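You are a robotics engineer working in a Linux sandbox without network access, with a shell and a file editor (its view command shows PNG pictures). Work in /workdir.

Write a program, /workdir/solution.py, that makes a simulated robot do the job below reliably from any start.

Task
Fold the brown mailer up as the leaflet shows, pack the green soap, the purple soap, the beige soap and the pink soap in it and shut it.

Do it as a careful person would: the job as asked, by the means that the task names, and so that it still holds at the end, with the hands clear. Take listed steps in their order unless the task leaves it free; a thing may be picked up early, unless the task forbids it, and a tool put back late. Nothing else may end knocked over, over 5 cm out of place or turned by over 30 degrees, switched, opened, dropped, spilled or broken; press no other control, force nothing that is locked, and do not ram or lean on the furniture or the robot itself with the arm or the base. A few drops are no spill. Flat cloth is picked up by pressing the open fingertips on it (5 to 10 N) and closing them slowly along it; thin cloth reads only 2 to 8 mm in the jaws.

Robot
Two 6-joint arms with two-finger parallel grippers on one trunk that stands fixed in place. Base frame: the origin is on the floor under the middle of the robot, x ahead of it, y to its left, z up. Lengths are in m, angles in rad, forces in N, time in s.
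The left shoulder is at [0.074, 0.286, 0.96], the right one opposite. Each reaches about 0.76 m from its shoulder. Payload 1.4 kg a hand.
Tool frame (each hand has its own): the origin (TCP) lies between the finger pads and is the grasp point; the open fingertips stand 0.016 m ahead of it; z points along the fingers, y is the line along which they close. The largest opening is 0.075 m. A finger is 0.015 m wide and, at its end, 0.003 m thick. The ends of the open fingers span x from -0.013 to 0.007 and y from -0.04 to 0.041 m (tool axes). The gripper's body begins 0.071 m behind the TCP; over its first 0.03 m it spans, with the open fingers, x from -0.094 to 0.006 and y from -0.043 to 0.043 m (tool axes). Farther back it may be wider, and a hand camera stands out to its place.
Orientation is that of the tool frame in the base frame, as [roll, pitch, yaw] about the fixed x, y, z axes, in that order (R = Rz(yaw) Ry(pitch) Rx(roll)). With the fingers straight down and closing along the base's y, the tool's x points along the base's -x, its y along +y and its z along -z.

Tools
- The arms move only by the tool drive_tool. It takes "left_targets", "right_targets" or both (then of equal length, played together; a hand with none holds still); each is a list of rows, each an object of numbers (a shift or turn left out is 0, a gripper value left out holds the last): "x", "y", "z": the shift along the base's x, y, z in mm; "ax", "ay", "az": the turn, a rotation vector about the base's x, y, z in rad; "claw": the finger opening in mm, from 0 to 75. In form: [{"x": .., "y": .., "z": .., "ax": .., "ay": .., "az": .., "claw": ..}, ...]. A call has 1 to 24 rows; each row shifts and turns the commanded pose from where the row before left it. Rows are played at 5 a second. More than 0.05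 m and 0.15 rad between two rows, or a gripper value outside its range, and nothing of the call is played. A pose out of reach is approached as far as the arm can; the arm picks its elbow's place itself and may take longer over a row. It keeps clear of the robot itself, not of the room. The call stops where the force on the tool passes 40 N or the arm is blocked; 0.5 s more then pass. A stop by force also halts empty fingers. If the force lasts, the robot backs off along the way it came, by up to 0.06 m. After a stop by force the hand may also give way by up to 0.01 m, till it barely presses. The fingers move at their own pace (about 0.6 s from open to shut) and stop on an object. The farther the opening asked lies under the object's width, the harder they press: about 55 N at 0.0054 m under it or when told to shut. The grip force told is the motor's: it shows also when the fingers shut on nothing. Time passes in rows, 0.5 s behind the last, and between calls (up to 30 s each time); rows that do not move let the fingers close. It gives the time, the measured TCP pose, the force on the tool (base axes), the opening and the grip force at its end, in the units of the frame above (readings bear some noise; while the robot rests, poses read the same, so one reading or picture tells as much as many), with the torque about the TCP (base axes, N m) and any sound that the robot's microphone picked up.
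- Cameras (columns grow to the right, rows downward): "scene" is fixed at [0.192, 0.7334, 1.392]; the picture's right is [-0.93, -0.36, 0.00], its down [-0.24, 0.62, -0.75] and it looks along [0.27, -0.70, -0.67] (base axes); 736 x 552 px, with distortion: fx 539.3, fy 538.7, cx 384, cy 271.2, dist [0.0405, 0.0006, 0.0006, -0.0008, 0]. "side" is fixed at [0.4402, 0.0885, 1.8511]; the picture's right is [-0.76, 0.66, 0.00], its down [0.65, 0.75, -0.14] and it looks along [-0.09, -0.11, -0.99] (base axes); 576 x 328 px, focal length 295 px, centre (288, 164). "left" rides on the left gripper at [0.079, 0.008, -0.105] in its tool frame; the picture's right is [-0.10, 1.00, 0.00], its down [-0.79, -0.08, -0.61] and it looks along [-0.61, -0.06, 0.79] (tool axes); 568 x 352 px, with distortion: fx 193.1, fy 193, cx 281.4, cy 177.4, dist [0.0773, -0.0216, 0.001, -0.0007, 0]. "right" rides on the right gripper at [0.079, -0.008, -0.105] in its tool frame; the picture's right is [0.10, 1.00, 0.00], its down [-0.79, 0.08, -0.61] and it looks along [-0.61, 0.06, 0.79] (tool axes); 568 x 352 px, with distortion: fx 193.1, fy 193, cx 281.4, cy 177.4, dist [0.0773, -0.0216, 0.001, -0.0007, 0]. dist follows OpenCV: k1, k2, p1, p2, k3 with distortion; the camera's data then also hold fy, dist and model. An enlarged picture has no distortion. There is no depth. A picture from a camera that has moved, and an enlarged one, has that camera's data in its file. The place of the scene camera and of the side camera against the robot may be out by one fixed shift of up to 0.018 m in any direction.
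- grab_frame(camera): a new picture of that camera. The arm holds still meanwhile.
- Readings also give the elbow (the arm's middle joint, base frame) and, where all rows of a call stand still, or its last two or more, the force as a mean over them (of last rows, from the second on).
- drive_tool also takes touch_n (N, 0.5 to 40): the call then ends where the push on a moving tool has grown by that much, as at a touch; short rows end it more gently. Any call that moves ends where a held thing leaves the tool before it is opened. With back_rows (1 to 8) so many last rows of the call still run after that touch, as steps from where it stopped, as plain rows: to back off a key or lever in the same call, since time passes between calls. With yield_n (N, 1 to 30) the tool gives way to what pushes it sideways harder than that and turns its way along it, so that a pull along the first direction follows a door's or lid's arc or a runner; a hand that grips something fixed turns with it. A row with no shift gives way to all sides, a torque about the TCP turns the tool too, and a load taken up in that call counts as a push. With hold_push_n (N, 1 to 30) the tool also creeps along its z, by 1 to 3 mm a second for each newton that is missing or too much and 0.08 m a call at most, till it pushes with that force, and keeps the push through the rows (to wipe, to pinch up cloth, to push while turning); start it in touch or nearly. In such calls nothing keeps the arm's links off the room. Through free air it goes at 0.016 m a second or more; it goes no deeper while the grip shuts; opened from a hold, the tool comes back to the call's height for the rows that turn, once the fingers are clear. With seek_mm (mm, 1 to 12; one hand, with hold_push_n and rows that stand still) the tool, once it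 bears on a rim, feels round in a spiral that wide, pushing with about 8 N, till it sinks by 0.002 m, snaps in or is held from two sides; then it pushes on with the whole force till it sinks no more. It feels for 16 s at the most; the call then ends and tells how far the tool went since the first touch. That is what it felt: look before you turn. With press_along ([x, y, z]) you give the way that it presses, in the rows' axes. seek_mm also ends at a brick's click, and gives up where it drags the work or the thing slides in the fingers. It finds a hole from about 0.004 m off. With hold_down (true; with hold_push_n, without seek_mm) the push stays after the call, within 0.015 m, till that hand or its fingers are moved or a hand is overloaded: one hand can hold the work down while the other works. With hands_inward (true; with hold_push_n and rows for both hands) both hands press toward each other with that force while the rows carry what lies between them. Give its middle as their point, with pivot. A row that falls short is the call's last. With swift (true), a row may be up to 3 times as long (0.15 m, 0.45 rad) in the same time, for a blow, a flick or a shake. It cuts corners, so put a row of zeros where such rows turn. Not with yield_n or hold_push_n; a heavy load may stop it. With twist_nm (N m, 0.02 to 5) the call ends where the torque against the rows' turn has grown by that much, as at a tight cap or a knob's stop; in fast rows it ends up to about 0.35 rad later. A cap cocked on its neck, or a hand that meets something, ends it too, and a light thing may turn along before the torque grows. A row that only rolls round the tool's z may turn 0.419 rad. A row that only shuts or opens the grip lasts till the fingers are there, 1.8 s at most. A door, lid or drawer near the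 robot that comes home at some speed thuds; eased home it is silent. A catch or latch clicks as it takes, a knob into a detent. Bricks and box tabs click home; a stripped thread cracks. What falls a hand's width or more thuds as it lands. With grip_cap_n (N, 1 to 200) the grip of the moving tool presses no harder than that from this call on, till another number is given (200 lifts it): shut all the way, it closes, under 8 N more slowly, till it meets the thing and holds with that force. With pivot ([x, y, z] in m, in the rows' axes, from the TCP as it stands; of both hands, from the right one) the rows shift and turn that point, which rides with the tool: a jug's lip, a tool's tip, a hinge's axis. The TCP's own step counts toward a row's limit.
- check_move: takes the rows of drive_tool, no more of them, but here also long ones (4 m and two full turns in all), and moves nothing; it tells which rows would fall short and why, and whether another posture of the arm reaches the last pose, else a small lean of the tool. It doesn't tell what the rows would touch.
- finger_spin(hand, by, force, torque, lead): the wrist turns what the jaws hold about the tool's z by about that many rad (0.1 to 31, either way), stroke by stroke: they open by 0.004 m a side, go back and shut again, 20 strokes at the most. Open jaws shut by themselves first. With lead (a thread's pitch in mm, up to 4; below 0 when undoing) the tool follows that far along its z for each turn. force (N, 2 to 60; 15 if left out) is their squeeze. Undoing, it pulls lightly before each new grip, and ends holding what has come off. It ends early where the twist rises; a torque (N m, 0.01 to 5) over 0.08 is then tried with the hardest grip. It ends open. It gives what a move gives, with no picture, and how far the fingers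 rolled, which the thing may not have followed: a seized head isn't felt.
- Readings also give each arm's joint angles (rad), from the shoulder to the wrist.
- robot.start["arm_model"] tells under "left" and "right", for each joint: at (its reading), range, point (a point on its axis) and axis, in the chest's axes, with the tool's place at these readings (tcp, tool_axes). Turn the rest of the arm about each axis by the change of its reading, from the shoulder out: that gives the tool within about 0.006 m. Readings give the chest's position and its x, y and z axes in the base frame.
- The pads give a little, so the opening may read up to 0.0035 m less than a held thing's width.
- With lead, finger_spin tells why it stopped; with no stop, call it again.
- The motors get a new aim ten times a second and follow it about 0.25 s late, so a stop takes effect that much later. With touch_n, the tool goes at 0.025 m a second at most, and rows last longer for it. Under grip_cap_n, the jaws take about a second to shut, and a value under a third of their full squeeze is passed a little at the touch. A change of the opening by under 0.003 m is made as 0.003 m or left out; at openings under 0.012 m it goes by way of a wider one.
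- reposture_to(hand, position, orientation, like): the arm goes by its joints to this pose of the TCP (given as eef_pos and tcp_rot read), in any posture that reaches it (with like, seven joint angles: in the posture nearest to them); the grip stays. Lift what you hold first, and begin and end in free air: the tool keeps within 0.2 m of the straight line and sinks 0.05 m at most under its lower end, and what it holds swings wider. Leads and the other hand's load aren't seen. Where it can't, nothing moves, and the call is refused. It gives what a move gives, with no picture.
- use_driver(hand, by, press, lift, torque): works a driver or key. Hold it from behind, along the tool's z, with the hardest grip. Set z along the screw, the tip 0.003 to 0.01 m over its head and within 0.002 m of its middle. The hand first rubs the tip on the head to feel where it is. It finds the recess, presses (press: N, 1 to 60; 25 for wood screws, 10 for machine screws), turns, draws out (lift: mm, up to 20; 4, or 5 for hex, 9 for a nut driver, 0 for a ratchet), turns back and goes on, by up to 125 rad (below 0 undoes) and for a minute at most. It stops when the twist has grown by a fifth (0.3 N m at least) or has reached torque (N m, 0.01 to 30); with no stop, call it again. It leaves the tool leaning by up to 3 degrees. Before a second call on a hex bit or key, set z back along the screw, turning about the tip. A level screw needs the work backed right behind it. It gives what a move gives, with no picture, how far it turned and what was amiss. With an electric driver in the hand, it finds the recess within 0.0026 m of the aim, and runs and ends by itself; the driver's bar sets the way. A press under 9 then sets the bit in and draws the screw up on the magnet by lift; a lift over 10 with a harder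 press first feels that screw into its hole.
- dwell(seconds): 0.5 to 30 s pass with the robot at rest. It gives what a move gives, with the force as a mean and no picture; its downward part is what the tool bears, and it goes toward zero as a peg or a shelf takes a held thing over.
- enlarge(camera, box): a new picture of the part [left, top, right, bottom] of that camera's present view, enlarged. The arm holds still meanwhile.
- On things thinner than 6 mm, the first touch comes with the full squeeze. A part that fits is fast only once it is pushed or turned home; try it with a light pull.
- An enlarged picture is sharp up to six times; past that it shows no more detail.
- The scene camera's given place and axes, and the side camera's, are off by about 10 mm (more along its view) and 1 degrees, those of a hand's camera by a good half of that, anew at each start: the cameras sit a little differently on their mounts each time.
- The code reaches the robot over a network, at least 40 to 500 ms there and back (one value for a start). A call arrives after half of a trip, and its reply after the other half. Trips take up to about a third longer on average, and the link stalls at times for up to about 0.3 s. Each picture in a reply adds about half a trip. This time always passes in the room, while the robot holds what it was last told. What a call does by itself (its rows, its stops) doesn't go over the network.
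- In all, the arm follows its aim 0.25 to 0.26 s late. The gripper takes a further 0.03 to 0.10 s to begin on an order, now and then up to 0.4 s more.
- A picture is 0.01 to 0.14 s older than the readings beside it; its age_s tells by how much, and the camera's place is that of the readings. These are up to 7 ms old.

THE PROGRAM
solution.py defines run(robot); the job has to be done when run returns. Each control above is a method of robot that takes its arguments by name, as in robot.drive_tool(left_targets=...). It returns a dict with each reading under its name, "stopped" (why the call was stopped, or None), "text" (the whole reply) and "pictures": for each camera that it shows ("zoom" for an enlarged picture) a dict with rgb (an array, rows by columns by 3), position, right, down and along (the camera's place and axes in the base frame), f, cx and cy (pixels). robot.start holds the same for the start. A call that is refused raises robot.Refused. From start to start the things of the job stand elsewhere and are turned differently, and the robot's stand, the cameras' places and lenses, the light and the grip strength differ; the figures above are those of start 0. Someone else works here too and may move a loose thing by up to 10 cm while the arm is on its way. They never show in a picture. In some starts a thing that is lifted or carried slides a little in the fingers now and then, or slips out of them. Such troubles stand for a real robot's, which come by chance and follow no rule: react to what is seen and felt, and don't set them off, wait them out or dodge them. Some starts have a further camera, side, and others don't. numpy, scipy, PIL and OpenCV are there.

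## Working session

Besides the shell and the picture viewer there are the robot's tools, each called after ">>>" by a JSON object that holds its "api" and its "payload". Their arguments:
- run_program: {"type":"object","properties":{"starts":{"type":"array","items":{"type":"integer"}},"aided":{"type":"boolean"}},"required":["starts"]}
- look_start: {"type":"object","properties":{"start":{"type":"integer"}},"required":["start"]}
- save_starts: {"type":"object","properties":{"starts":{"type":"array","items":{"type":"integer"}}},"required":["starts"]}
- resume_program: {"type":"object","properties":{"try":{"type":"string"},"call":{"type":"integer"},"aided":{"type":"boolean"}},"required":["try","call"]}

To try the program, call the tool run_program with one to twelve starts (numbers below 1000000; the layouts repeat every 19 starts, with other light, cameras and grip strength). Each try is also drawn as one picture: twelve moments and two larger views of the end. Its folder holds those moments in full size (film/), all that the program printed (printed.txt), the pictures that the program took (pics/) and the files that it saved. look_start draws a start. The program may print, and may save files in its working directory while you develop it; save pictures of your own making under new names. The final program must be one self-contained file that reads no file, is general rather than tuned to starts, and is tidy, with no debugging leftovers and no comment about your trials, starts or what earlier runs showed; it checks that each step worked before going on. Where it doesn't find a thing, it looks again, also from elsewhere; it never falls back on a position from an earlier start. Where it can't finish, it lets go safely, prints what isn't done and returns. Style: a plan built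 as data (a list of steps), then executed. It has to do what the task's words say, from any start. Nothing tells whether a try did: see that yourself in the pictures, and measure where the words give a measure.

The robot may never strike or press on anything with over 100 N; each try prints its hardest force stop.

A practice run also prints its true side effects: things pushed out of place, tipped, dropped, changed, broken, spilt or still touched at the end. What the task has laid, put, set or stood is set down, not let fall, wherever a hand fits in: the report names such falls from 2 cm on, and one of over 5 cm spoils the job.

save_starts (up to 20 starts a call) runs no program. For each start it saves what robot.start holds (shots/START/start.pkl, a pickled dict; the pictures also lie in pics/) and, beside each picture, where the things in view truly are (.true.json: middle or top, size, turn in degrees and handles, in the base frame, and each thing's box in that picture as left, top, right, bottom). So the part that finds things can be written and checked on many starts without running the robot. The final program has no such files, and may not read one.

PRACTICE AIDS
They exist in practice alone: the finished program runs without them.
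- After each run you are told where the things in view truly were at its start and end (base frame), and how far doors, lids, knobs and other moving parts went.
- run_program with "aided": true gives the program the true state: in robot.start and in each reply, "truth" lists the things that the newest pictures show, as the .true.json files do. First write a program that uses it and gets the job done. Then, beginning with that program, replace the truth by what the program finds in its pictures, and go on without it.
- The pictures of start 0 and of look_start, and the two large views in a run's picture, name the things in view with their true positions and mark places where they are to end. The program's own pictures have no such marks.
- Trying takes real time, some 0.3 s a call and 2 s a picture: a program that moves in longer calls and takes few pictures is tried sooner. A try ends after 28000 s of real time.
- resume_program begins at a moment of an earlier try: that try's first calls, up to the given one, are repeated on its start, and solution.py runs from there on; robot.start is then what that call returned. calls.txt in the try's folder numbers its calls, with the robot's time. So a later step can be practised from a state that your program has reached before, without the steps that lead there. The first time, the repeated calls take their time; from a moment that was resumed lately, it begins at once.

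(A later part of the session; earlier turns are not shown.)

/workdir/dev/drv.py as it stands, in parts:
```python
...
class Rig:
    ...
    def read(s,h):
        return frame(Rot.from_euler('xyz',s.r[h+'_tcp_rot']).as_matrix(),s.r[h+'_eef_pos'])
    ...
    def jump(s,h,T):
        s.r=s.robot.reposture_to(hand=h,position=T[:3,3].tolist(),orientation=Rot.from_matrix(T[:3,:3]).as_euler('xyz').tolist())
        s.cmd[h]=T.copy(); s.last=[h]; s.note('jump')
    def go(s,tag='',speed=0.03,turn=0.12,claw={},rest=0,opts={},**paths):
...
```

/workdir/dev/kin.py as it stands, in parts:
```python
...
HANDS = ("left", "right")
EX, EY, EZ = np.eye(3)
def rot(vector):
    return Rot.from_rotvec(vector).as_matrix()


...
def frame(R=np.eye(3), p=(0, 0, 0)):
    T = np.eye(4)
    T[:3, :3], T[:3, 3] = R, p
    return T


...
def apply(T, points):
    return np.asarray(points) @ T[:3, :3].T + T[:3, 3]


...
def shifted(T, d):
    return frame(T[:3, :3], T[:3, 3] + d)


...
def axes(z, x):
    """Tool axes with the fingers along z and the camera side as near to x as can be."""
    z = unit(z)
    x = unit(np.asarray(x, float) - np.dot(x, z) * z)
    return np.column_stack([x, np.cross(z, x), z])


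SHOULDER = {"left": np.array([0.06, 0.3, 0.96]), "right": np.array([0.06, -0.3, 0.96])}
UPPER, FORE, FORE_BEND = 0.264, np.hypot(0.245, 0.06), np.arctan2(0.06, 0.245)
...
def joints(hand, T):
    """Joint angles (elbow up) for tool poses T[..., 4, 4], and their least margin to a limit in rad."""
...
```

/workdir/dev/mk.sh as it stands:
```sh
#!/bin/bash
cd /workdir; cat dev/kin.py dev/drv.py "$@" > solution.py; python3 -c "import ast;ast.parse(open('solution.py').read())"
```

```bash
cd /workdir; cat > dev/plot.py <<'E'
import numpy as np,cv2
def scat(x,y,title='',c=None,size=(330,260),xl=None,yl=None,line=False):
    W,H=size; im=np.full((H,W,3),255,'u1'); x=np.asarray(x,float);y=np.asarray(y,float)
    xl=xl or (x.min(),x.max()+1e-9); yl=yl or (y.min(),y.max()+1e-9)
    X=lambda v:int(30+(v-xl[0])/(xl[1]-xl[0])*(W-40)); Y=lambda v:int(H-20-(v-yl[0])/(yl[1]-yl[0])*(H-40))
    cv2.line(im,(X(0),0),(X(0),H),(200,200,200));cv2.line(im,(0,Y(0)),(W,Y(0)),(200,200,200))
    for i,(a,b) in enumerate(zip(x,y)): cv2.circle(im,(X(a),Y(b)),2,[(0,0,255),(255,0,0),(0,160,0),(0,0,0)][int(c[i]) if c is not None else 0],-1)
    for t,p in((title,(60,12)),('%.3g'%yl[1],(0,22)),('%.3g'%yl[0],(0,H-22)),('%.3g'%xl[0],(25,H-4)),('%.3g'%xl[1],(W-45,H-4))): cv2.putText(im,t,p,0,0.4,(0,0,0))
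    cv2.rectangle(im,(0,0),(W-1,H-1),(100,100,100))
    return im
E
cat > /tmp/a.py <<'E'
import sys,pickle; sys.path.insert(0,'/workdir/dev')
from kin import *; from plot import *
np.set_printoptions(precision=4,suppress=True)
rows=[]
for s in (11,5):
  o=pickle.load(open(f'runs/006_start{s}/fr.pkl','rb'))
  for h in HANDS:
    qc=np.array([joints(h,c[h])[0] for c,r in o])
    qm=np.array([joints(h,frame(Rot.from_euler('xyz',r[h+'_tcp_rot']).as_matrix(),r[h+'_eef_pos']))[0] for c,r in o])
    qr=np.array([np.array(r[h+'_joint angles'])[[0,1,3,4,5,6]] for c,r in o]); qr[:,4]-=np.pi/2
    qr*= [-1,1,1,1,1,-1] if h=='left' else [1,1,1,1,-1,1]
    print(s,h,(qr-qm).mean(0),(qr-qm).std(0))
    e=(qc-qr)[1:]; d=np.diff(qr,axis=0); dw=np.abs(np.diff(qc,axis=0)).sum(1)==0
    rows.append(np.hstack([scat(np.clip(d[:,j],-.1,.1),e[:,j],f'{s}{h} j{j+1}',dw,yl=(-.06,.06),xl=(-.1,.1)) for j in range(6)]))
cv2.imwrite('/tmp/m.png',np.vstack(rows))
E
python3 /tmp/a.py
```

```text
11 left [ 0.0001 -0.      0.     -0.      0.     -0.0001] [0.0007 0.0009 0.0011 0.0011 0.0009 0.0011]
11 right [ 0.     -0.0001  0.0002 -0.0001 -0.     -0.    ] [0.0008 0.001  0.0011 0.0012 0.0009 0.0011]
5 left [-0.0001 -0.     -0.0001  0.0001  0.0001 -0.0001] [0.0008 0.001  0.0009 0.0011 0.0009 0.0011]
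5 right [-0.      0.     -0.0001  0.0001  0.      0.0001] [0.0008 0.001  0.0011 0.0011 0.001  0.0009]
```

View /tmp/m.png

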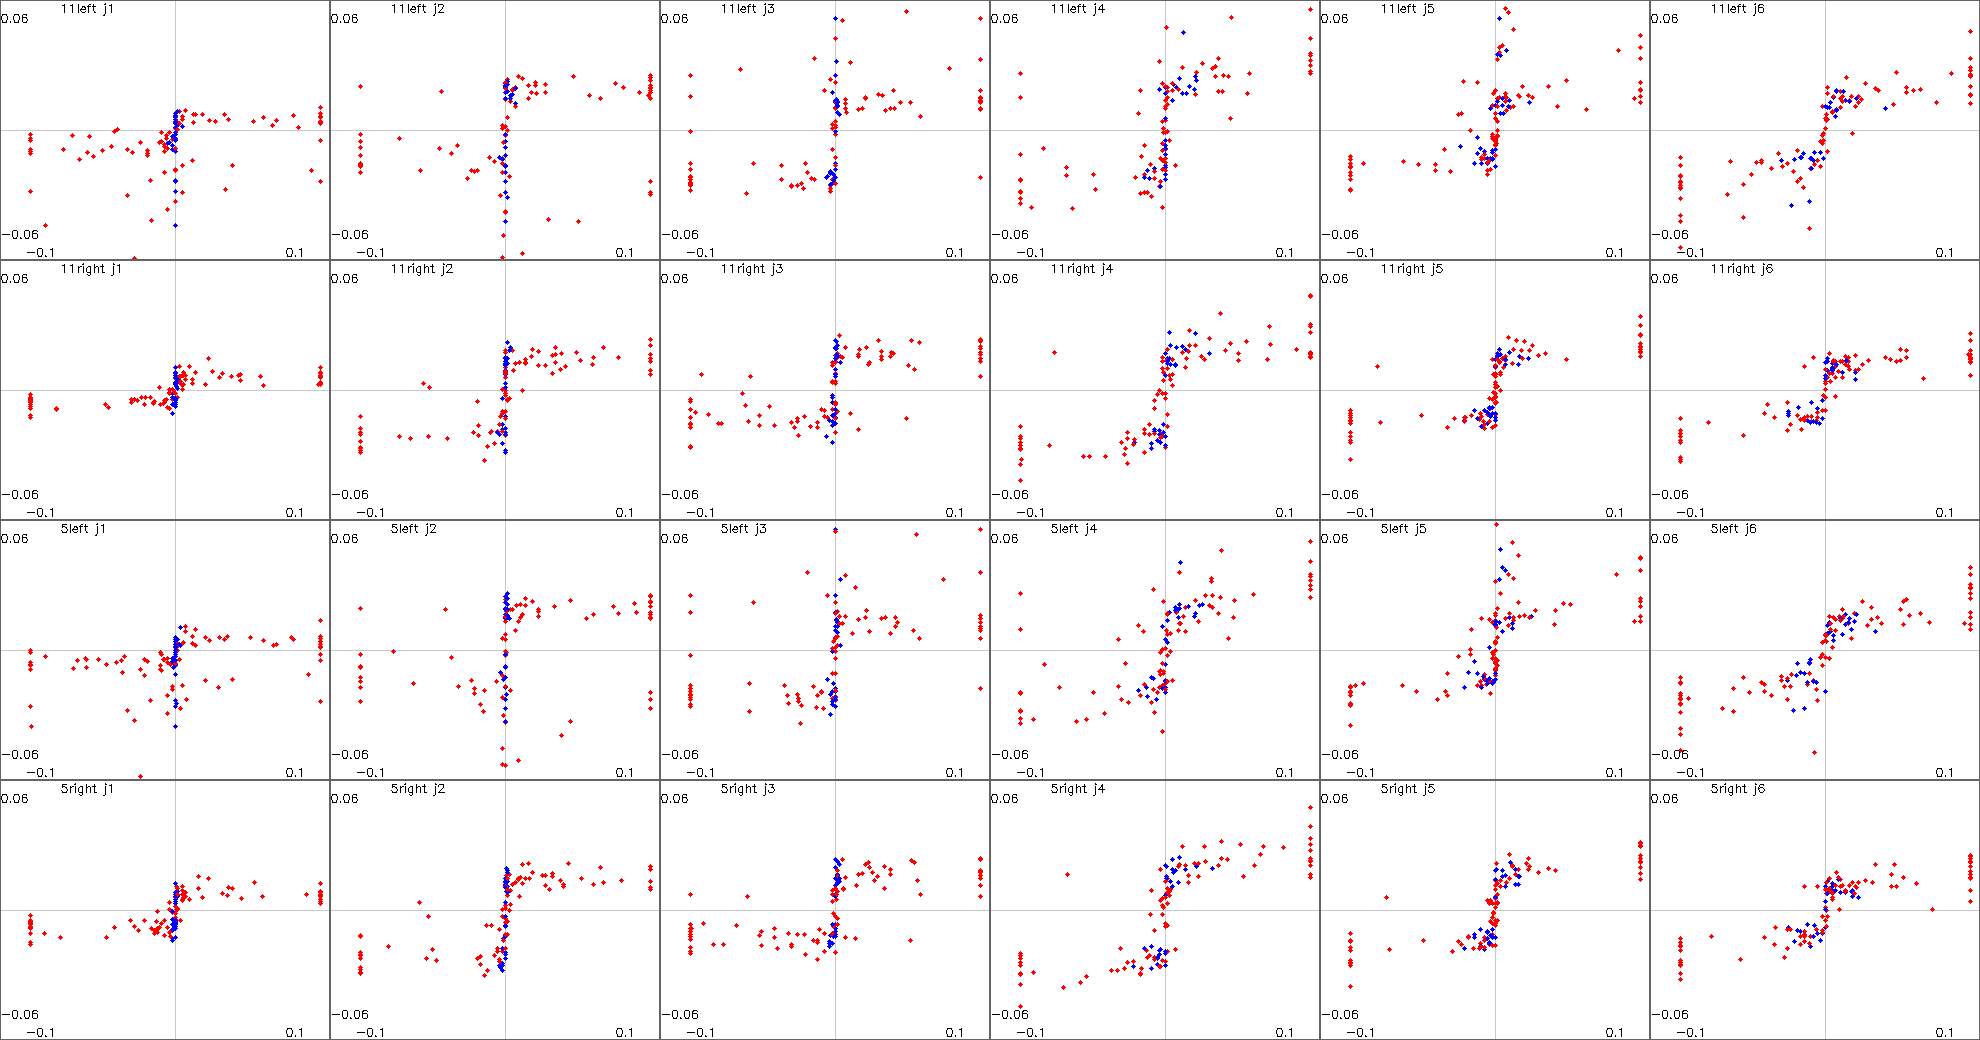

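```bash
cd /workdir; cat > /tmp/a.py <<'E'
import sys,pickle; sys.path.insert(0,'/workdir/dev')
from kin import *; from plot import *
np.set_printoptions(precision=3,suppress=True,linewidth=200)
s=11;h='left'
o=pickle.load(open(f'runs/006_start{s}/fr.pkl','rb'))
for i,(c,r) in enumerate(o[:64]):
    qc=joints(h,c[h])[0]; T=frame(Rot.from_euler('xyz',r[h+'_tcp_rot']).as_matrix(),r[h+'_eef_pos']);qm=joints(h,T)[0]
    print(i,qc,(qc-qm)*1000//1,T[:3,3],apply(T,[0.079,0,-0.105]),r[h+'_ft_force'],[v for k,v in r.items() if 'reach' in k or 'short' in k or (k=='stopped' and v)])
E
python3 /tmp/a.py
```

```text
0 [-0.214  0.647  1.379  1.1   -0.076  0.348] [-10.  24. -26.  48. -15.  30.] [0.446 0.223 0.878] [0.373 0.27  0.976] [-5.1, 2.3, -1.5] []
1 [-0.214  0.647  1.379  1.1   -0.076  0.348] [-10.  23. -24.  24. -12.  15.] [0.441 0.225 0.878] [0.371 0.272 0.978] [-5.8, 1.8, -0.1] []
2 [-0.206  0.662  1.363  1.096 -0.09   0.365] [ -3.  24. -22.  20. -17.  17.] [0.445 0.223 0.877] [0.375 0.273 0.976] [-5.4, 1.0, -0.5] []
3 [-0.186  0.598  1.453  1.024 -0.137  0.387] [ 10. -37.  18. -37. -22.  16.] [0.434 0.222 0.866] [0.369 0.276 0.967] [5.8, -1.8, 0.2] []
4 [ 0.029  0.131  2.057  0.697 -0.186  0.709] [  4. -24.  15. -36. -20.  30.] [0.372 0.307 0.882] [0.29  0.372 0.962] [3.7, 0.0, 0.5] []
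5 [ 0.029  0.131  2.057  0.697 -0.186  0.709] [  4. -24.  14. -23. -13.  17.] [0.376 0.306 0.882] [0.293 0.372 0.961] [5.2, -0.4, -0.2] []
6 [ 0.041  0.129  2.075  0.701 -0.176  0.718] [  5. -22.   9. -14.  -3.  16.] [0.37  0.31  0.877] [0.288 0.376 0.957] [4.3, -0.1, 0.0] []
7 [ 0.048  0.108  2.113  0.693 -0.181  0.744] [  5. -23.  10. -21.  -8.  20.] [0.359 0.312 0.874] [0.28  0.379 0.955] [3.7, -1.0, 0.0] []
8 [ 0.085  0.236  1.865  0.911 -0.253  0.818] [  7.  22. -30.  38. -18.  14.] [0.385 0.317 0.899] [0.311 0.392 0.978] [-5.5, -2.9, -0.6] []
9 [ 0.085  0.236  1.865  0.911 -0.253  0.818] [  6.  21. -29.  27. -15.  11.] [0.383 0.317 0.899] [0.31  0.392 0.979] [-3.7, -1.0, -0.6] []
10 [ 0.086  0.245  1.837  0.945 -0.236  0.834] [  6.  24. -31.  35.   0.  17.] [0.385 0.318 0.903] [0.313 0.393 0.983] [-5.6, -0.2, -1.8] []
11 [ 0.07   0.249  1.804  0.979 -0.24   0.847] [ -4.  22. -27.  34.  -4.  18.] [0.388 0.317 0.911] [0.317 0.393 0.991] [-4.5, 0.3, -0.7] []
12 [ 0.163 -0.174  2.355  0.712 -0.463  0.768] [  7. -22.  17. -37. -24. -18.] [0.297 0.294 0.89 ] [0.214 0.377 0.948] [2.7, 0.9, 0.8] []
13 [ 0.163 -0.174  2.355  0.712 -0.463  0.768] [  6. -20.  15. -27. -17. -16.] [0.299 0.293 0.89 ] [0.215 0.377 0.947] [3.7, 0.3, 0.7] []
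14 [ 0.23  -0.134  2.351  0.7   -0.467  0.902] [  3.  14.  13. -27. -15.  28.] [0.304 0.313 0.889] [0.219 0.396 0.944] [-0.6, -2.5, 1.2] []
15 [ 0.231 -0.141  2.391  0.676 -0.475  0.905] [  3.   7.  18. -35. -16.  10.] [0.298 0.311 0.881] [0.214 0.396 0.936] [-0.1, -1.2, 3.1] []
16 [-0.5    0.166  1.943  0.891  0.487 -0.867] [-12.  22. -27.  48.  25. -46.] [0.357 0.193 0.907] [0.253 0.137 0.964] [-3.2, 3.9, -2.4] []
17 [-0.5    0.166  1.943  0.891  0.487 -0.867] [-12.  23. -29.  28.  15. -18.] [0.354 0.196 0.907] [0.252 0.136 0.965] [-3.4, 1.9, -2.3] []
18 [-0.533  0.219  1.875  0.938  0.466 -0.881] [-11.  28. -35.  37.  -5. -21.] [0.357 0.181 0.908] [0.255 0.124 0.967] [-3.1, 3.3, -1.2] []
19 [-0.552  0.237  1.855  0.966  0.498 -0.886] [-11.  26. -33.  35.  19. -19.] [0.354 0.177 0.908] [0.252 0.12  0.967] [-3.1, 3.0, -1.7] []
20 [-0.508 -0.416  2.436  0.844  0.369 -1.121] [  5.  -6.  15. -22. -19. -25.] [0.253 0.222 0.913] [0.155 0.157 0.972] [0.5, -2.7, 0.7] []
21 [-0.508 -0.416  2.436  0.844  0.369 -1.121] [  5.  -7.  13. -19. -15. -16.] [0.253 0.221 0.912] [0.155 0.156 0.971] [1.8, -2.2, 1.4] []
22 [-0.595 -0.327  2.378  0.848  0.405 -1.235] [-16.  15. -27. -15.  18. -30.] [0.251 0.204 0.905] [0.157 0.137 0.966] [-1.4, 3.7, -1.1] []
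23 [-0.651 -0.317  2.417  0.831  0.463 -1.292] [-14.  21.  11. -25.  26. -32.] [0.253 0.197 0.906] [0.156 0.129 0.962] [0.5, 1.5, 1.2] []
24 [ 0.276 -0.041  2.37   0.666 -0.264  0.106] [  6.  21. -32.  29. -34.  54.] [0.279 0.323 0.856] [0.18  0.325 0.943] [-3.3, -2.3, -1.5] []
25 [ 0.276 -0.041  2.37   0.666 -0.264  0.106] [  1.  14. -27.  24.  -9.  11.] [0.279 0.322 0.856] [0.18  0.329 0.942] [-2.0, -1.8, -0.5] []
26 [ 0.275 -0.111  2.423  0.657 -0.279  0.091] [  1.  -9.  10.  18. -17.   0.] [0.279 0.321 0.862] [0.177 0.328 0.945] [2.8, -0.2, -0.4] []
27 [ 0.258 -0.127  2.427  0.654 -0.269  0.099] [-11. -16.  14.  14.  -5.   6.] [0.28  0.32  0.864] [0.177 0.327 0.946] [3.0, 2.1, 0.2] []
28 [-0.742 -0.248  2.548  0.49   0.388 -0.462] [-11.  24. -26. -28.  39. -31.] [0.242 0.19  0.859] [0.126 0.204 0.919] [-1.2, 3.2, -1.0] []
29 [-0.742 -0.248  2.548  0.49   0.388 -0.462] [ -8.  25. -27. -27.  15. -14.] [0.244 0.192 0.859] [0.127 0.203 0.918] [-2.1, 3.0, 0.4] []
30 [-0.803 -0.227  2.541  0.471  0.434 -0.491] [-15.  25. -31. -27.  23. -24.] [0.244 0.183 0.858] [0.125 0.197 0.914] [-1.6, 4.1, -0.5] []
31 [-0.82  -0.133  2.542  0.404  0.484 -0.474] [ -8.  17. -29. -23.  11.  -3.] [0.251 0.182 0.844] [0.132 0.193 0.898] [-1.5, 3.4, -0.4] []
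32 [ 0.1    0.247  1.904  0.598 -0.558  0.667] [  4.  24. -30.  30. -19.  16.] [0.442 0.274 0.908] [0.349 0.36  0.942] [-5.7, -2.3, -2.0] []
33 [ 0.1    0.247  1.904  0.598 -0.558  0.667] [  2.  19. -25.  20. -10.   9.] [0.441 0.273 0.907] [0.349 0.361 0.942] [-4.1, -2.2, -0.7] []
34 [ 0.091  0.26   1.89   0.634 -0.541  0.67 ] [ -5.  17. -21.  22.   5.   9.] [0.438 0.273 0.905] [0.347 0.36  0.942] [-3.4, -1.6, -1.3] []
35 [ 0.063  0.225  1.947  0.578 -0.503  0.617] [-13. -15.  14. -29.  23. -28.] [0.431 0.267 0.899] [0.342 0.355 0.939] [3.7, 0.8, 0.7] []
36 [ 0.164 -0.203  2.406  0.634 -0.644  0.705] [  2. -19.  16.  23. -16.  13.] [0.313 0.265 0.899] [0.222 0.354 0.932] [4.1, 0.4, 0.8] []
37 [ 0.164 -0.203  2.406  0.634 -0.644  0.705] [  2. -16.  12.  24. -15.  13.] [0.312 0.265 0.898] [0.221 0.354 0.931] [3.7, 0.6, 0.8] []
38 [ 0.232 -0.11   2.412  0.6   -0.686  0.781] [  3.  18.  12. -11. -23.  22.] [0.31  0.278 0.885] [0.22  0.367 0.918] [0.4, -0.5, 2.3] []
39 [ 0.258 -0.109  2.405  0.641 -0.683  0.838] [  5.  11.   6.  23. -14.  21.] [0.311 0.284 0.884] [0.221 0.375 0.916] [-0.1, -1.6, 0.4] []
40 [-0.354  0.151  2.103  0.98   0.274 -0.59 ] [-12.  20. -26.  40.  22. -37.] [0.283 0.24  0.874] [0.203 0.199 0.969] [-2.6, 2.6, -0.3] []
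41 [-0.354  0.151  2.103  0.98   0.274 -0.59 ] [-11.  20. -25.  23.  15. -15.] [0.281 0.241 0.875] [0.202 0.197 0.97 ] [-3.1, 2.5, -0.7] []
42 [-0.33   0.179  2.13   0.953  0.28  -0.53 ] [ 8. 19.  1. -1. 12. 26.] [0.279 0.246 0.869] [0.202 0.201 0.966] [-1.1, -0.3, 1.6] []
43 [-0.356  0.175  2.146  0.967  0.302 -0.582] [-12.  16.   8.  11.  17. -21.] [0.277 0.248 0.868] [0.2   0.201 0.964] [1.4, -0.1, 1.5] []
44 [-0.137  0.329  1.794  0.976 -0.041 -0.892] [  3.  27. -34.  15. -21. -27.] [0.374 0.218 0.892] [0.309 0.169 0.996] [-4.8, 1.0, -1.7] []
45 [-0.137  0.329  1.794  0.976 -0.041 -0.892] [  3.  24. -29.  14. -16. -17.] [0.375 0.217 0.893] [0.311 0.168 0.997] [-4.3, -0.1, -0.8] []
46 [-0.159  0.406  1.764  0.949 -0.032 -0.921] [ -8.  24. -30. -13.  -7. -14.] [0.379 0.212 0.876] [0.321 0.161 0.982] [-4.1, 1.4, -0.2] []
47 [-0.15   0.418  1.757  0.959 -0.049 -0.915] [ -1.  29. -33.  -3. -21.  -6.] [0.38  0.212 0.875] [0.322 0.161 0.981] [-5.2, 1.0, -0.5] []
48 [-0.327  0.025  2.294  0.749 -0.017  0.158] [-13. -20.  11. -29.  12.  33.] [0.266 0.234 0.857] [0.192 0.271 0.959] [2.8, -0.2, 0.4] []
49 [-0.327  0.025  2.294  0.749 -0.017  0.158] [ -8. -16.   7. -20.  12.  15.] [0.267 0.233 0.857] [0.193 0.273 0.958] [3.1, -0.7, -0.6] []
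50 [-0.291  0.07   2.265  0.751 -0.037  0.165] [  8.  28. -23. -18.  -6.  20.] [0.268 0.237 0.857] [0.193 0.275 0.958] [-2.4, -0.9, 0.5] []
51 [-0.232  0.044  2.288  0.739 -0.046  0.228] [  7.   1.   1. -22. -14.  22.] [0.275 0.251 0.857] [0.199 0.29  0.957] [1.7, -1.8, 0.2] []
52 [ 0.122  0.341  1.723  0.85  -0.077 -0.397] [  5.  28. -29.  31. -12. -32.] [0.427 0.316 0.906] [0.332 0.283 0.991] [-4.3, -1.1, -0.7] []
53 [ 0.122  0.341  1.723  0.85  -0.077 -0.397] [  4.  26. -27.  21. -11. -16.] [0.426 0.316 0.906] [0.332 0.282 0.992] [-5.6, -0.9, -1.6] []
54 [ 0.13   0.34   1.69   0.897 -0.075 -0.374] [  9.  27. -32.  30. -10.   5.] [0.425 0.317 0.913] [0.332 0.283 1.   ] [-5.4, -1.1, -1.5] []
55 [ 0.141  0.354  1.669  0.883 -0.096 -0.371] [  8.  27. -31.  15. -26.   9.] [0.43  0.321 0.915] [0.337 0.287 1.   ] [-4.7, -1.2, -1.9] []
56 [ 0.045 -0.274  2.569  0.32  -0.21   0.184] [-11.  -9.  11. -41. -20.  29.] [0.309 0.289 0.867] [0.191 0.314 0.919] [3.5, 1.7, -0.4] []
57 [ 0.045 -0.274  2.569  0.32  -0.21   0.184] [ -8.  -8.  10. -28. -19.  20.] [0.312 0.289 0.868] [0.194 0.315 0.919] [4.2, 1.0, 0.7] []
58 [ 0.074 -0.268  2.546  0.324 -0.249  0.198] [  8.  -3. -13. -22. -20.  18.] [0.312 0.286 0.869] [0.194 0.316 0.918] [0.6, -1.2, -1.0] []
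59 [ 0.005 -0.306  2.624  0.265 -0.212  0.105] [-11.  -6.   7. -33.  17. -24.] [0.305 0.272 0.863] [0.186 0.303 0.91 ] [3.2, 2.0, -0.4] []
60 [-0.395  0.283  2.001  0.792  0.339 -0.819] [ -5.  21. -27.  41.  14. -30.] [0.352 0.205 0.856] [0.26  0.149 0.931] [-3.2, 3.0, -0.1] []
61 [-0.395  0.283  2.001  0.792  0.339 -0.819] [ -4.  20. -26.  23.   9. -13.] [0.349 0.207 0.856] [0.259 0.149 0.932] [-2.4, 3.2, -0.3] []
62 [-0.454  0.263  1.996  0.823  0.374 -0.868] [ -4.  -1. -27.  29.  17. -18.] [0.341 0.194 0.857] [0.249 0.136 0.931] [-2.2, 2.1, -0.6] []
63 [-0.46   0.279  1.984  0.856  0.382 -0.894] [-10.  15. -26.  28.  17. -18.] [0.339 0.196 0.86 ] [0.25  0.134 0.934] [-2.4, 2.4, -0.4] []
```

```bash
cd /workdir; cat >> dev/kin.py <<'E'


def chain(hand, q):
    """Tool pose for joint angles q, with a point on each joint's axis and those axes."""
    R1 = rot(EZ * q[0])
    side = R1 @ EY
    p2 = SHOULDER[hand] + R1 @ EX * 0.02
    p3 = p2 + R1 @ rot(EY * q[1]) @ EZ * UPPER
    p4 = p3 + R1 @ rot(EY * (q[1] + q[2] - FORE_BEND)) @ EZ * FORE
    R4 = R1 @ rot(EY * (q[1] + q[2] + q[3] - np.pi))
    p5 = p4 - R4 @ EZ * 0.074
    R = R4 @ rot(EX * q[4]) @ np.diag([-1.0, 1, -1]) @ rot(EZ * q[5])
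    T = frame(R, p5 + R @ [0.044, 0, 0.1663])
    return T, np.array([SHOULDER[hand], p2, p3, p4, p5, p5]), np.array([EZ, side, side, side, R4 @ EX, R[:, 2]])


def jacobian(hand, q):
    T, points, ways = chain(hand, q)
    return np.vstack([np.cross(ways, T[:3, 3] - points).T, ways.T])
E
cat > /tmp/a.py <<'E'
import sys,pickle; sys.path.insert(0,'/workdir/dev')
from kin import *; from plot import *
np.set_printoptions(precision=4,suppress=True,linewidth=200)
rows=[]
for s in (11,5):
  o=pickle.load(open(f'runs/006_start{s}/fr.pkl','rb'))
  for h in HANDS:
    E=[];Tq=[];Q=[]
    for i,(c,r) in enumerate(o[:60 if h=='left' else 999]):
        qc=joints(h,c[h])[0]; assert np.abs(chain(h,qc)[0]-c[h]).max()<1e-6
        qm=joints(h,frame(Rot.from_euler('xyz',r[h+'_tcp_rot']).as_matrix(),r[h+'_eef_pos']))[0]
        if i%4==1: E.append(qc-qm);Tq.append(-jacobian(h,qm).T@np.r_[r[h+'_mean force'],r[h+'_ft_torque']]);Q.append(qm)
    E=np.array(E);Tq=np.array(Tq)
    print(s,h,(E*Tq).sum(0)/(E*E).sum(0),(Tq-E*(E*Tq).sum(0)/(E*E).sum(0)).std(0))
    print('   hi',np.percentile(E,80,axis=0),'lo',np.percentile(E,20,axis=0))
E
python3 /tmp/a.py
```

```text
11 left [ 40.8407 -24.8656  69.1805 -29.1599  -3.4207   6.4247] [0.2575 0.1082 0.2673 0.6895 0.1184 0.1068]
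   hi [0.0046 0.024  0.0125 0.0247 0.0133 0.0151] lo [-0.0081 -0.0158 -0.027  -0.0231 -0.015  -0.0158]
11 right [ 24.1885 -12.0667  59.8075  -8.2277   0.7418   3.4163] [0.1556 0.2904 0.4901 0.78   0.1086 0.0836]
   hi [0.0062 0.0167 0.0202 0.0209 0.0184 0.0131] lo [-0.0069 -0.0244 -0.0162 -0.0272 -0.0144 -0.0148]
5 left [ 30.5756 -20.9641  64.9603 -33.8246  -2.3382   6.246 ] [0.2888 0.143  0.3941 0.5974 0.1019 0.09  ]
   hi [0.0045 0.0234 0.0127 0.0222 0.012  0.0135] lo [-0.007  -0.0121 -0.025  -0.0219 -0.0167 -0.0151]
5 right [ 22.1674 -13.5294  67.8573  -8.2939  -0.6095   3.1933] [0.1743 0.2692 0.4392 0.804  0.1241 0.0841]
   hi [0.0082 0.0148 0.0184 0.0226 0.0187 0.0114] lo [-0.0089 -0.0241 -0.014  -0.0258 -0.0159 -0.0126]
```

```bash
cd /workdir; cat > dev/e4.py <<'E'
def run(robot):
    g=Rig(robot); out=[]
    D=axes(-EZ,-EX)
    for h,p in(('left',[0.33,0.47,0.756]),('right',[0.3,-0.1,0.756])):
        T=frame(D,p); g.jump(h,shifted(T,[0,0,0.05])); g.go(claw={h:0},rest=2,**{h:T})
        for d in [(0,0,-20),(0,0,-35),(0,0,-50),(20,0,-50),(40,0,-50),(-20,0,-50),(-40,0,-50),(0,20,-50),(0,35,-50),(0,-20,-50),(0,-35,-50),(0,0,-30),(0,0,30)]:
            r=g.go(str(d),rest=4,speed=0.01,**{h:shifted(T,np.array(d)/1e3)})
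            qc=joints(h,g.cmd[h])[0]; qm=joints(h,g.read(h))[0]
            print('     e',np.round(qc-qm,3),'tau',np.round(-jacobian(h,qm).T@np.r_[r[h+'_mean force'],r[h+'_ft_torque']],2),r[h+'_ft_torque'])
E
dev/mk.sh dev/e4.py
```

```text
(no output)
```

>>> {"api": "run_program", "payload": {"starts": [11], "aided": true}}

```text
start 11: the program crashed; ended at 48 s after 24 calls; force stops 0; side effects: none; picture: runs/007_start11/film.png
truly, at the start (base frame, m): brown mailer middle [0.373, 0.154, 0.741], turned -109.0 degrees; green soap middle [0.428, -0.239, 0.754], turned 149.0 degrees; brown mailer inside top [0.377, 0.152, 0.742], turned -109.0 degrees; purple soap middle [0.358, -0.204, 0.754], turned 152.0 degrees; beige soap middle [0.396, -0.303, 0.754], turned 155.0 degrees; pink soap middle [0.326, -0.269, 0.754], turned 158.0 degrees; green soap tray middle [0.377, -0.254, 0.745], turned 154.0 degrees; brown mailer right front ear middle [0.261, 0.077, 0.741], turned to -0.0 degrees (shut 90.0, open 0.0); brown mailer right wall top middle [0.327, 0.019, 0.741], turned to 0.0 degrees (shut 90.0, open 0.0); brown mailer right inner wall middle [0.318, -0.008, 0.741], turned to 0.0 degrees (shut 90.0, open 0.0); brown mailer right outer wall middle [0.337, 0.046, 0.741], turned to -0.0 degrees (shut 90.0, open 0.0); brown mailer right back ear middle [0.415, 0.024, 0.741], turned to 0.0 degrees (shut 90.0, open 0.0); brown mailer front wall middle [0.295, 0.18, 0.741], turned to 0.0 degrees (shut 90.0, open 0.0); brown mailer back wall middle [0.451, 0.127, 0.741], turned to -0.0 degrees (shut 90.0, open 0.0); brown mailer right lid wing middle [0.498, 0.009, 0.741], turned to 0.0 degrees (shut 90.0, open 0.0); brown mailer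 left front ear middle [0.332, 0.283, 0.741], turned to -0.0 degrees (shut 90.0, open 0.0)
truly, at the end (base frame, m): brown mailer middle [0.373, 0.154, 0.741], turned -109.0 degrees; green soap middle [0.428, -0.239, 0.754], turned 149.0 degrees; brown mailer inside top [0.377, 0.152, 0.742], turned -109.0 degrees; purple soap middle [0.358, -0.204, 0.754], turned 152.0 degrees; beige soap middle [0.396, -0.303, 0.754], turned 155.0 degrees; pink soap middle [0.326, -0.269, 0.754], turned 158.0 degrees; brown mailer right inner wall middle [0.318, -0.008, 0.741], turned to 0.0 degrees (shut 90.0, open 0.0); brown mailer right wall top middle [0.327, 0.019, 0.741], turned to 0.0 degrees (shut 90.0, open 0.0); brown mailer right outer wall middle [0.337, 0.046, 0.741], turned to -0.0 degrees (shut 90.0, open 0.0); brown mailer right back ear middle [0.415, 0.024, 0.741], turned to 0.0 degrees (shut 90.0, open 0.0); brown mailer right front ear middle [0.261, 0.077, 0.741], turned to -0.0 degrees (shut 90.0, open 0.0); green soap tray middle [0.377, -0.254, 0.745], turned 154.0 degrees; brown mailer left inner wall middle [0.428, 0.316, 0.741], turned to 0.0 degrees (shut 90.0, open 0.0); brown mailer left front ear middle [0.332, 0.283, 0.741], turned to -0.0 degrees (shut 90.0, open 0.0); brown mailer left wall top middle [0.419, 0.288, 0.741], turned to 0.0 degrees (shut 90.0, open 0.0); brown mailer left outer wall middle [0.41, 0.261, 0.741], turned to -0.0 degrees (shut 90.0, open 0.0)
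truly, parts that move: brown mailer right front ear turns from 90 (shut) to 0 (open) degrees: -0 at the start, -0 to -0 on the way, -0 at the end; brown mailer right wall top turns from 90 (shut) to 0 (open) degrees: 0 at the start, 0 to 0 on the way, 0 at the end; brown mailer right inner wall turns from 90 (shut) to 0 (open) degrees: 0 at the start, 0 to 0 on the way, 0 at the end; brown mailer right outer wall turns from 90 (shut) to 0 (open) degrees: -0 at the start, -0 to -0 on the way, -0 at the end; brown mailer right back ear turns from 90 (shut) to 0 (open) degrees: 0 at the start, 0 to 0 on the way, 0 at the end; brown mailer front wall turns from 90 (shut) to 0 (open) degrees: 0 at the start, 0 to 0 on the way, 0 at the end; brown mailer back wall turns from 90 (shut) to 0 (open) degrees: -0 at the start, -0 to -0 on the way, -0 at the end; brown mailer right lid wing turns from 90 (shut) to 0 (open) degrees: 0 at the start, 0 to 0 on the way, 0 at the end
0, 30)] t=31.7 l:[323.5 466.2 773.5] e[ -6.5  -3.8 -12.5] a[-0.   1.7  0.3] F[0.8, -0.2, -2.9] w0.0
     e [ 0.006 -0.031 -0.018  0.022 -0.013  0.012] tau [ 0.16 -0.71 -0.3   0.21  0.11  0.07] [0.09, -0.05, 0.04]
[jump] t=32.9 r:[ 288.7 -106.5  811.8] e[-11.3  -6.5   5.8] a[-1.   2.6  2.9] F[1.0, 0.1, 0.2] w75.0
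[] t=34.4 r:[299.3 -96.7 764. ] e[-0.7  3.3  8. ] a[0.6 0.2 0.9] F[-0.3, 0.5, 2.0] w0.0
[(0, 0, -20)] t=36.4 r:[300.5 -95.6 756. ] e[ 0.5  4.4 20. ] a[0.7 0.2 0.8] F[-0.1, -0.9, 13.0] w0.0
     e [-0.005  0.051  0.019 -0.065 -0.012  0.008] tau [-0.04  3.4   0.97 -0.96 -0.27  0.12] [-0.03, -0.02, 0.07]
[(0, 0, -35)] t=38.3 r:[300.2 -95.3 755.6] e[ 0.2  4.7 34.6] a[1.1 0.7 0.5] F[-3.2, -3.8, 24.5] w0.0
     e [-0.001  0.092  0.023 -0.114 -0.023  0.008] tau [ 0.32  6.24  1.39 -2.07 -0.4   0.23] [-0.02, -0.03, 0.06]
[(0, 0, -50)] t=40.2 r:[297.9 -95.9 752.6] e[-2.1  4.1 46.6] a[1.1 1.9 0.2] F[-2.7, -4.7, 33.0] w0.0
     e [ 0.003  0.122  0.029 -0.167 -0.035  0.008] tau [ 0.61  8.66  2.32 -2.56 -0.59  0.24] [0.01, -0.03, 0.04]
[(20, 0, -50)] t=42.1 r:[301.5 -96.1 754.6] e[-18.5   3.9  48.6] a[ 1.2  5.3 -0. ] F[-5.0, -5.3, 32.4] w0.0
     e [-0.006  0.118  0.017 -0.2   -0.068 -0.004] tau [-0.12  8.39  1.62 -2.98 -0.86  0.09] [-0.01, -0.43, -0.07]
[(40, 0, -50)] t=44.0 r:[304.3 -95.3 757. ] e[-35.7   4.7  51. ] a[ 1.6  9.2 -0.2] F[-6.6, -3.6, 29.3] w0.0
     e [-0.014  0.11   0.009 -0.24  -0.11  -0.011] tau [-0.75  7.58  0.82 -3.46 -1.28  0.07] [0.01, -0.31, -0.03]
[(-20, 0, -50)] t=46.8 r:[294.7 -97.3 751.9] e[14.7  2.7 45.9] a[1.4 0.3 0.5] F[3.0, -4.9, 35.0] w0.0
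     e [ 0.03   0.114  0.061 -0.165 -0.023  0.038] tau [ 1.96  9.73  4.53 -1.29  0.06  0.33] [0.01, 0.11, 0.12]
[(-40, 0, -50)] t=47.9 r:[293.3 -97.2 751.5] e[33.3  2.8 45.5] a[ 1.1 -2.2  0.6] F[4.2, -6.9, 36.8] w0.0 right hand out of reach, approached as far as the arm can:row 2 (row 2: the arm would meet the robot's body; short by 0.007 m and 0.0 rad)
Traceback (most recent call last):
  File "solution.py", line 177, in run
    print('     e',np.round(qc-qm,3),'tau',np.round(-jacobian(h,qm).T@np.r_[r[h+'_mean force'],r[h+'_ft_torque']],2),r[h+'_ft_torque'])
                                                                            ~^^^^^^^^^^^^^^^^^
KeyError: 'right_mean force'
```

```bash
cd /workdir; cat $(ls -d runs/* | tail -1)/printed.txt
```

```text
[jump] t=1.7 l:[328.  471.1 816.5] e[-2.   1.1 10.5] a[1.  0.4 2.9] F[0.8, -0.7, 1.2] w75.0
[] t=3.2 l:[330.9 473.6 765. ] e[0.9 3.6 9. ] a[0.9 0.1 1.1] F[0.9, -0.1, 1.4] w0.0
[(0, 0, -20)] t=5.1 l:[332.  474.3 755. ] e[ 2.   4.3 19. ] a[0.9 0.1 1.1] F[0.2, 1.0, 10.5] w0.0
     e [-0.003  0.044  0.022 -0.061 -0.015  0.016] tau [-0.24  2.79  1.18 -0.56 -0.29  0.01] [-0.1, 0.11, 0.04]
[(0, 0, -35)] t=7.0 l:[331.9 474.5 754.2] e[ 1.9  4.5 33.2] a[1.  0.1 1.1] F[-2.3, -2.3, 20.9] w0.0
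     e [-0.003  0.086  0.023 -0.103 -0.017  0.017] tau [-0.08  5.58  1.7  -1.52 -0.39  0.16] [-0.06, 0.04, 0.11]
[(0, 0, -50)] t=9.0 l:[331.4 474.6 752.8] e[ 1.4  4.6 46.8] a[0.8 0.7 1. ] F[-3.8, -2.9, 31.2] w0.0
     e [-0.003  0.121  0.031 -0.156 -0.018  0.015] tau [ 0.09  8.32  2.37 -2.27 -0.4   0.28] [-0.05, -0.18, 0.15]
[(20, 0, -50)] t=10.9 l:[333.8 474.5 754. ] e[-16.2   4.5  48. ] a[0.7 4.4 0.3] F[-6.2, -3.0, 28.9] w0.0
     e [-0.011  0.113  0.021 -0.197 -0.046 -0.005] tau [-0.37  7.88  1.56 -2.86 -0.75  0.09] [-0.03, -0.27, 0.0]
[(40, 0, -50)] t=12.8 l:[335.7 474.  754.4] e[-34.3   4.   48.4] a[0.8 8.4 0. ] F[-7.2, -1.4, 27.6] w0.0
     e [-0.016  0.102  0.007 -0.235 -0.078 -0.01 ] tau [-0.87  6.8   0.59 -3.32 -1.04  0.04] [-0.03, -0.2, 0.0]
[(-20, 0, -50)] t=15.5 l:[327.7 475.3 752.7] e[17.7  5.3 46.7] a[ 2.2 -0.5  0.5] F[4.7, -3.8, 32.3] w0.0
     e [ 0.025  0.112  0.066 -0.152 -0.03   0.033] tau [ 1.46  9.78  5.26 -0.79 -0.1   0.16] [-0.08, 0.25, 0.09]
[(-40, 0, -50)] t=17.4 l:[323.8 475.5 750.5] e[33.8  5.5 44.5] a[ 1.6 -4.2  0.7] F[4.1, -4.2, 33.4] w0.0
     e [ 0.03   0.116  0.072 -0.112  0.012  0.042] tau [ 1.94  9.96  5.51 -0.43  0.42  0.29] [-0.11, 0.17, 0.12]
[(0, 20, -50)] t=20.0 l:[330.5 478.5 753.1] e[  0.5 -11.5  47.1] a[-1.7  1.4  0.7] F[-3.1, -7.4, 31.4] w0.0
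     e [ 0.02   0.119  0.025 -0.18   0.014  0.032] tau [ 1.27  8.46  2.03 -2.66  0.22  0.35] [0.05, -0.27, 0.02]
[(0, 35, -50)] t=21.9 l:[330.5 480.3 753.9] e[  0.5 -24.7  47.9] a[-4.6  1.3  0.8] F[-2.5, -8.7, 30.3] w0.0
     e [ 0.03   0.12   0.02  -0.201  0.057  0.043] tau [ 1.95  8.26  1.72 -2.94  0.81  0.48] [-0.01, -0.26, 0.01]
[(0, -20, -50)] t=24.6 l:[330.6 471.6 752.5] e[ 0.6 21.6 46.5] a[ 4.3  2.3 -0.5] F[0.4, 1.8, 30.2] w0.0
     e [-0.013  0.104  0.058 -0.164 -0.085 -0.021] tau [-0.37  9.26  4.63 -0.86 -1.1  -0.26] [-0.1, -0.17, -0.09]
[(0, -35, -50)] t=26.5 l:[330.7 469.7 752.9] e[ 0.7 34.7 46.9] a[ 7.9  2.8 -0.8] F[-0.4, 3.9, 30.3] w0.0
     e [-0.02   0.101  0.062 -0.149 -0.145 -0.035] tau [-0.94  9.14  4.66 -0.73 -1.69 -0.34] [-0.05, -0.13, -0.03]
[(0, 0, -30)] t=29.0 l:[331.  475.6 754.4] e[ 1.   5.6 28.4] a[2.9 0.6 0.3] F[-3.6, -3.9, 18.5] w0.0
     e [ 0.01   0.077  0.01  -0.073 -0.05   0.015] tau [ 0.29  4.66  0.62 -1.74 -0.27  0.18] [0.08, -0.17, 0.04]
[(0, 0, 30)] t=31.7 l:[323.5 466.2 773.5] e[ -6.5  -3.8 -12.5] a[-0.   1.7  0.3] F[0.8, -0.2, -2.9] w0.0
     e [ 0.006 -0.031 -0.018  0.022 -0.013  0.012] tau [ 0.16 -0.71 -0.3   0.21  0.11  0.07] [0.09, -0.05, 0.04]
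[jump] t=32.9 r:[ 288.7 -106.5  811.8] e[-11.3  -6.5   5.8] a[-1.   2.6  2.9] F[1.0, 0.1, 0.2] w75.0
[] t=34.4 r:[299.3 -96.7 764. ] e[-0.7  3.3  8. ] a[0.6 0.2 0.9] F[-0.3, 0.5, 2.0] w0.0
[(0, 0, -20)] t=36.4 r:[300.5 -95.6 756. ] e[ 0.5  4.4 20. ] a[0.7 0.2 0.8] F[-0.1, -0.9, 13.0] w0.0
     e [-0.005  0.051  0.019 -0.065 -0.012  0.008] tau [-0.04  3.4   0.97 -0.96 -0.27  0.12] [-0.03, -0.02, 0.07]
[(0, 0, -35)] t=38.3 r:[300.2 -95.3 755.6] e[ 0.2  4.7 34.6] a[1.1 0.7 0.5] F[-3.2, -3.8, 24.5] w0.0
     e [-0.001  0.092  0.023 -0.114 -0.023  0.008] tau [ 0.32  6.24  1.39 -2.07 -0.4   0.23] [-0.02, -0.03, 0.06]
[(0, 0, -50)] t=40.2 r:[297.9 -95.9 752.6] e[-2.1  4.1 46.6] a[1.1 1.9 0.2] F[-2.7, -4.7, 33.0] w0.0
     e [ 0.003  0.122  0.029 -0.167 -0.035  0.008] tau [ 0.61  8.66  2.32 -2.56 -0.59  0.24] [0.01, -0.03, 0.04]
[(20, 0, -50)] t=42.1 r:[301.5 -96.1 754.6] e[-18.5   3.9  48.6] a[ 1.2  5.3 -0. ] F[-5.0, -5.3, 32.4] w0.0
     e [-0.006  0.118  0.017 -0.2   -0.068 -0.004] tau [-0.12  8.39  1.62 -2.98 -0.86  0.09] [-0.01, -0.43, -0.07]
[(40, 0, -50)] t=44.0 r:[304.3 -95.3 757. ] e[-35.7   4.7  51. ] a[ 1.6  9.2 -0.2] F[-6.6, -3.6, 29.3] w0.0
     e [-0.014  0.11   0.009 -0.24  -0.11  -0.011] tau [-0.75  7.58  0.82 -3.46 -1.28  0.07] [0.01, -0.31, -0.03]
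[(-20, 0, -50)] t=46.8 r:[294.7 -97.3 751.9] e[14.7  2.7 45.9] a[1.4 0.3 0.5] F[3.0, -4.9, 35.0] w0.0
     e [ 0.03   0.114  0.061 -0.165 -0.023  0.038] tau [ 1.96  9.73  4.53 -1.29  0.06  0.33] [0.01, 0.11, 0.12]
[(-40, 0, -50)] t=47.9 r:[293.3 -97.2 751.5] e[33.3  2.8 45.5] a[ 1.1 -2.2  0.6] F[4.2, -6.9, 36.8] w0.0 right hand out of reach, approached as far as the arm can:row 2 (row 2: the arm would meet the robot's body; short by 0.007 m and 0.0 rad)
Traceback (most recent call last):
  File "solution.py", line 177, in run
    print('     e',np.round(qc-qm,3),'tau',np.round(-jacobian(h,qm).T@np.r_[r[h+'_mean force'],r[h+'_ft_torque']],2),r[h+'_ft_torque'])
                                                                            ~^^^^^^^^^^^^^^^^^
KeyError: 'right_mean force'
```

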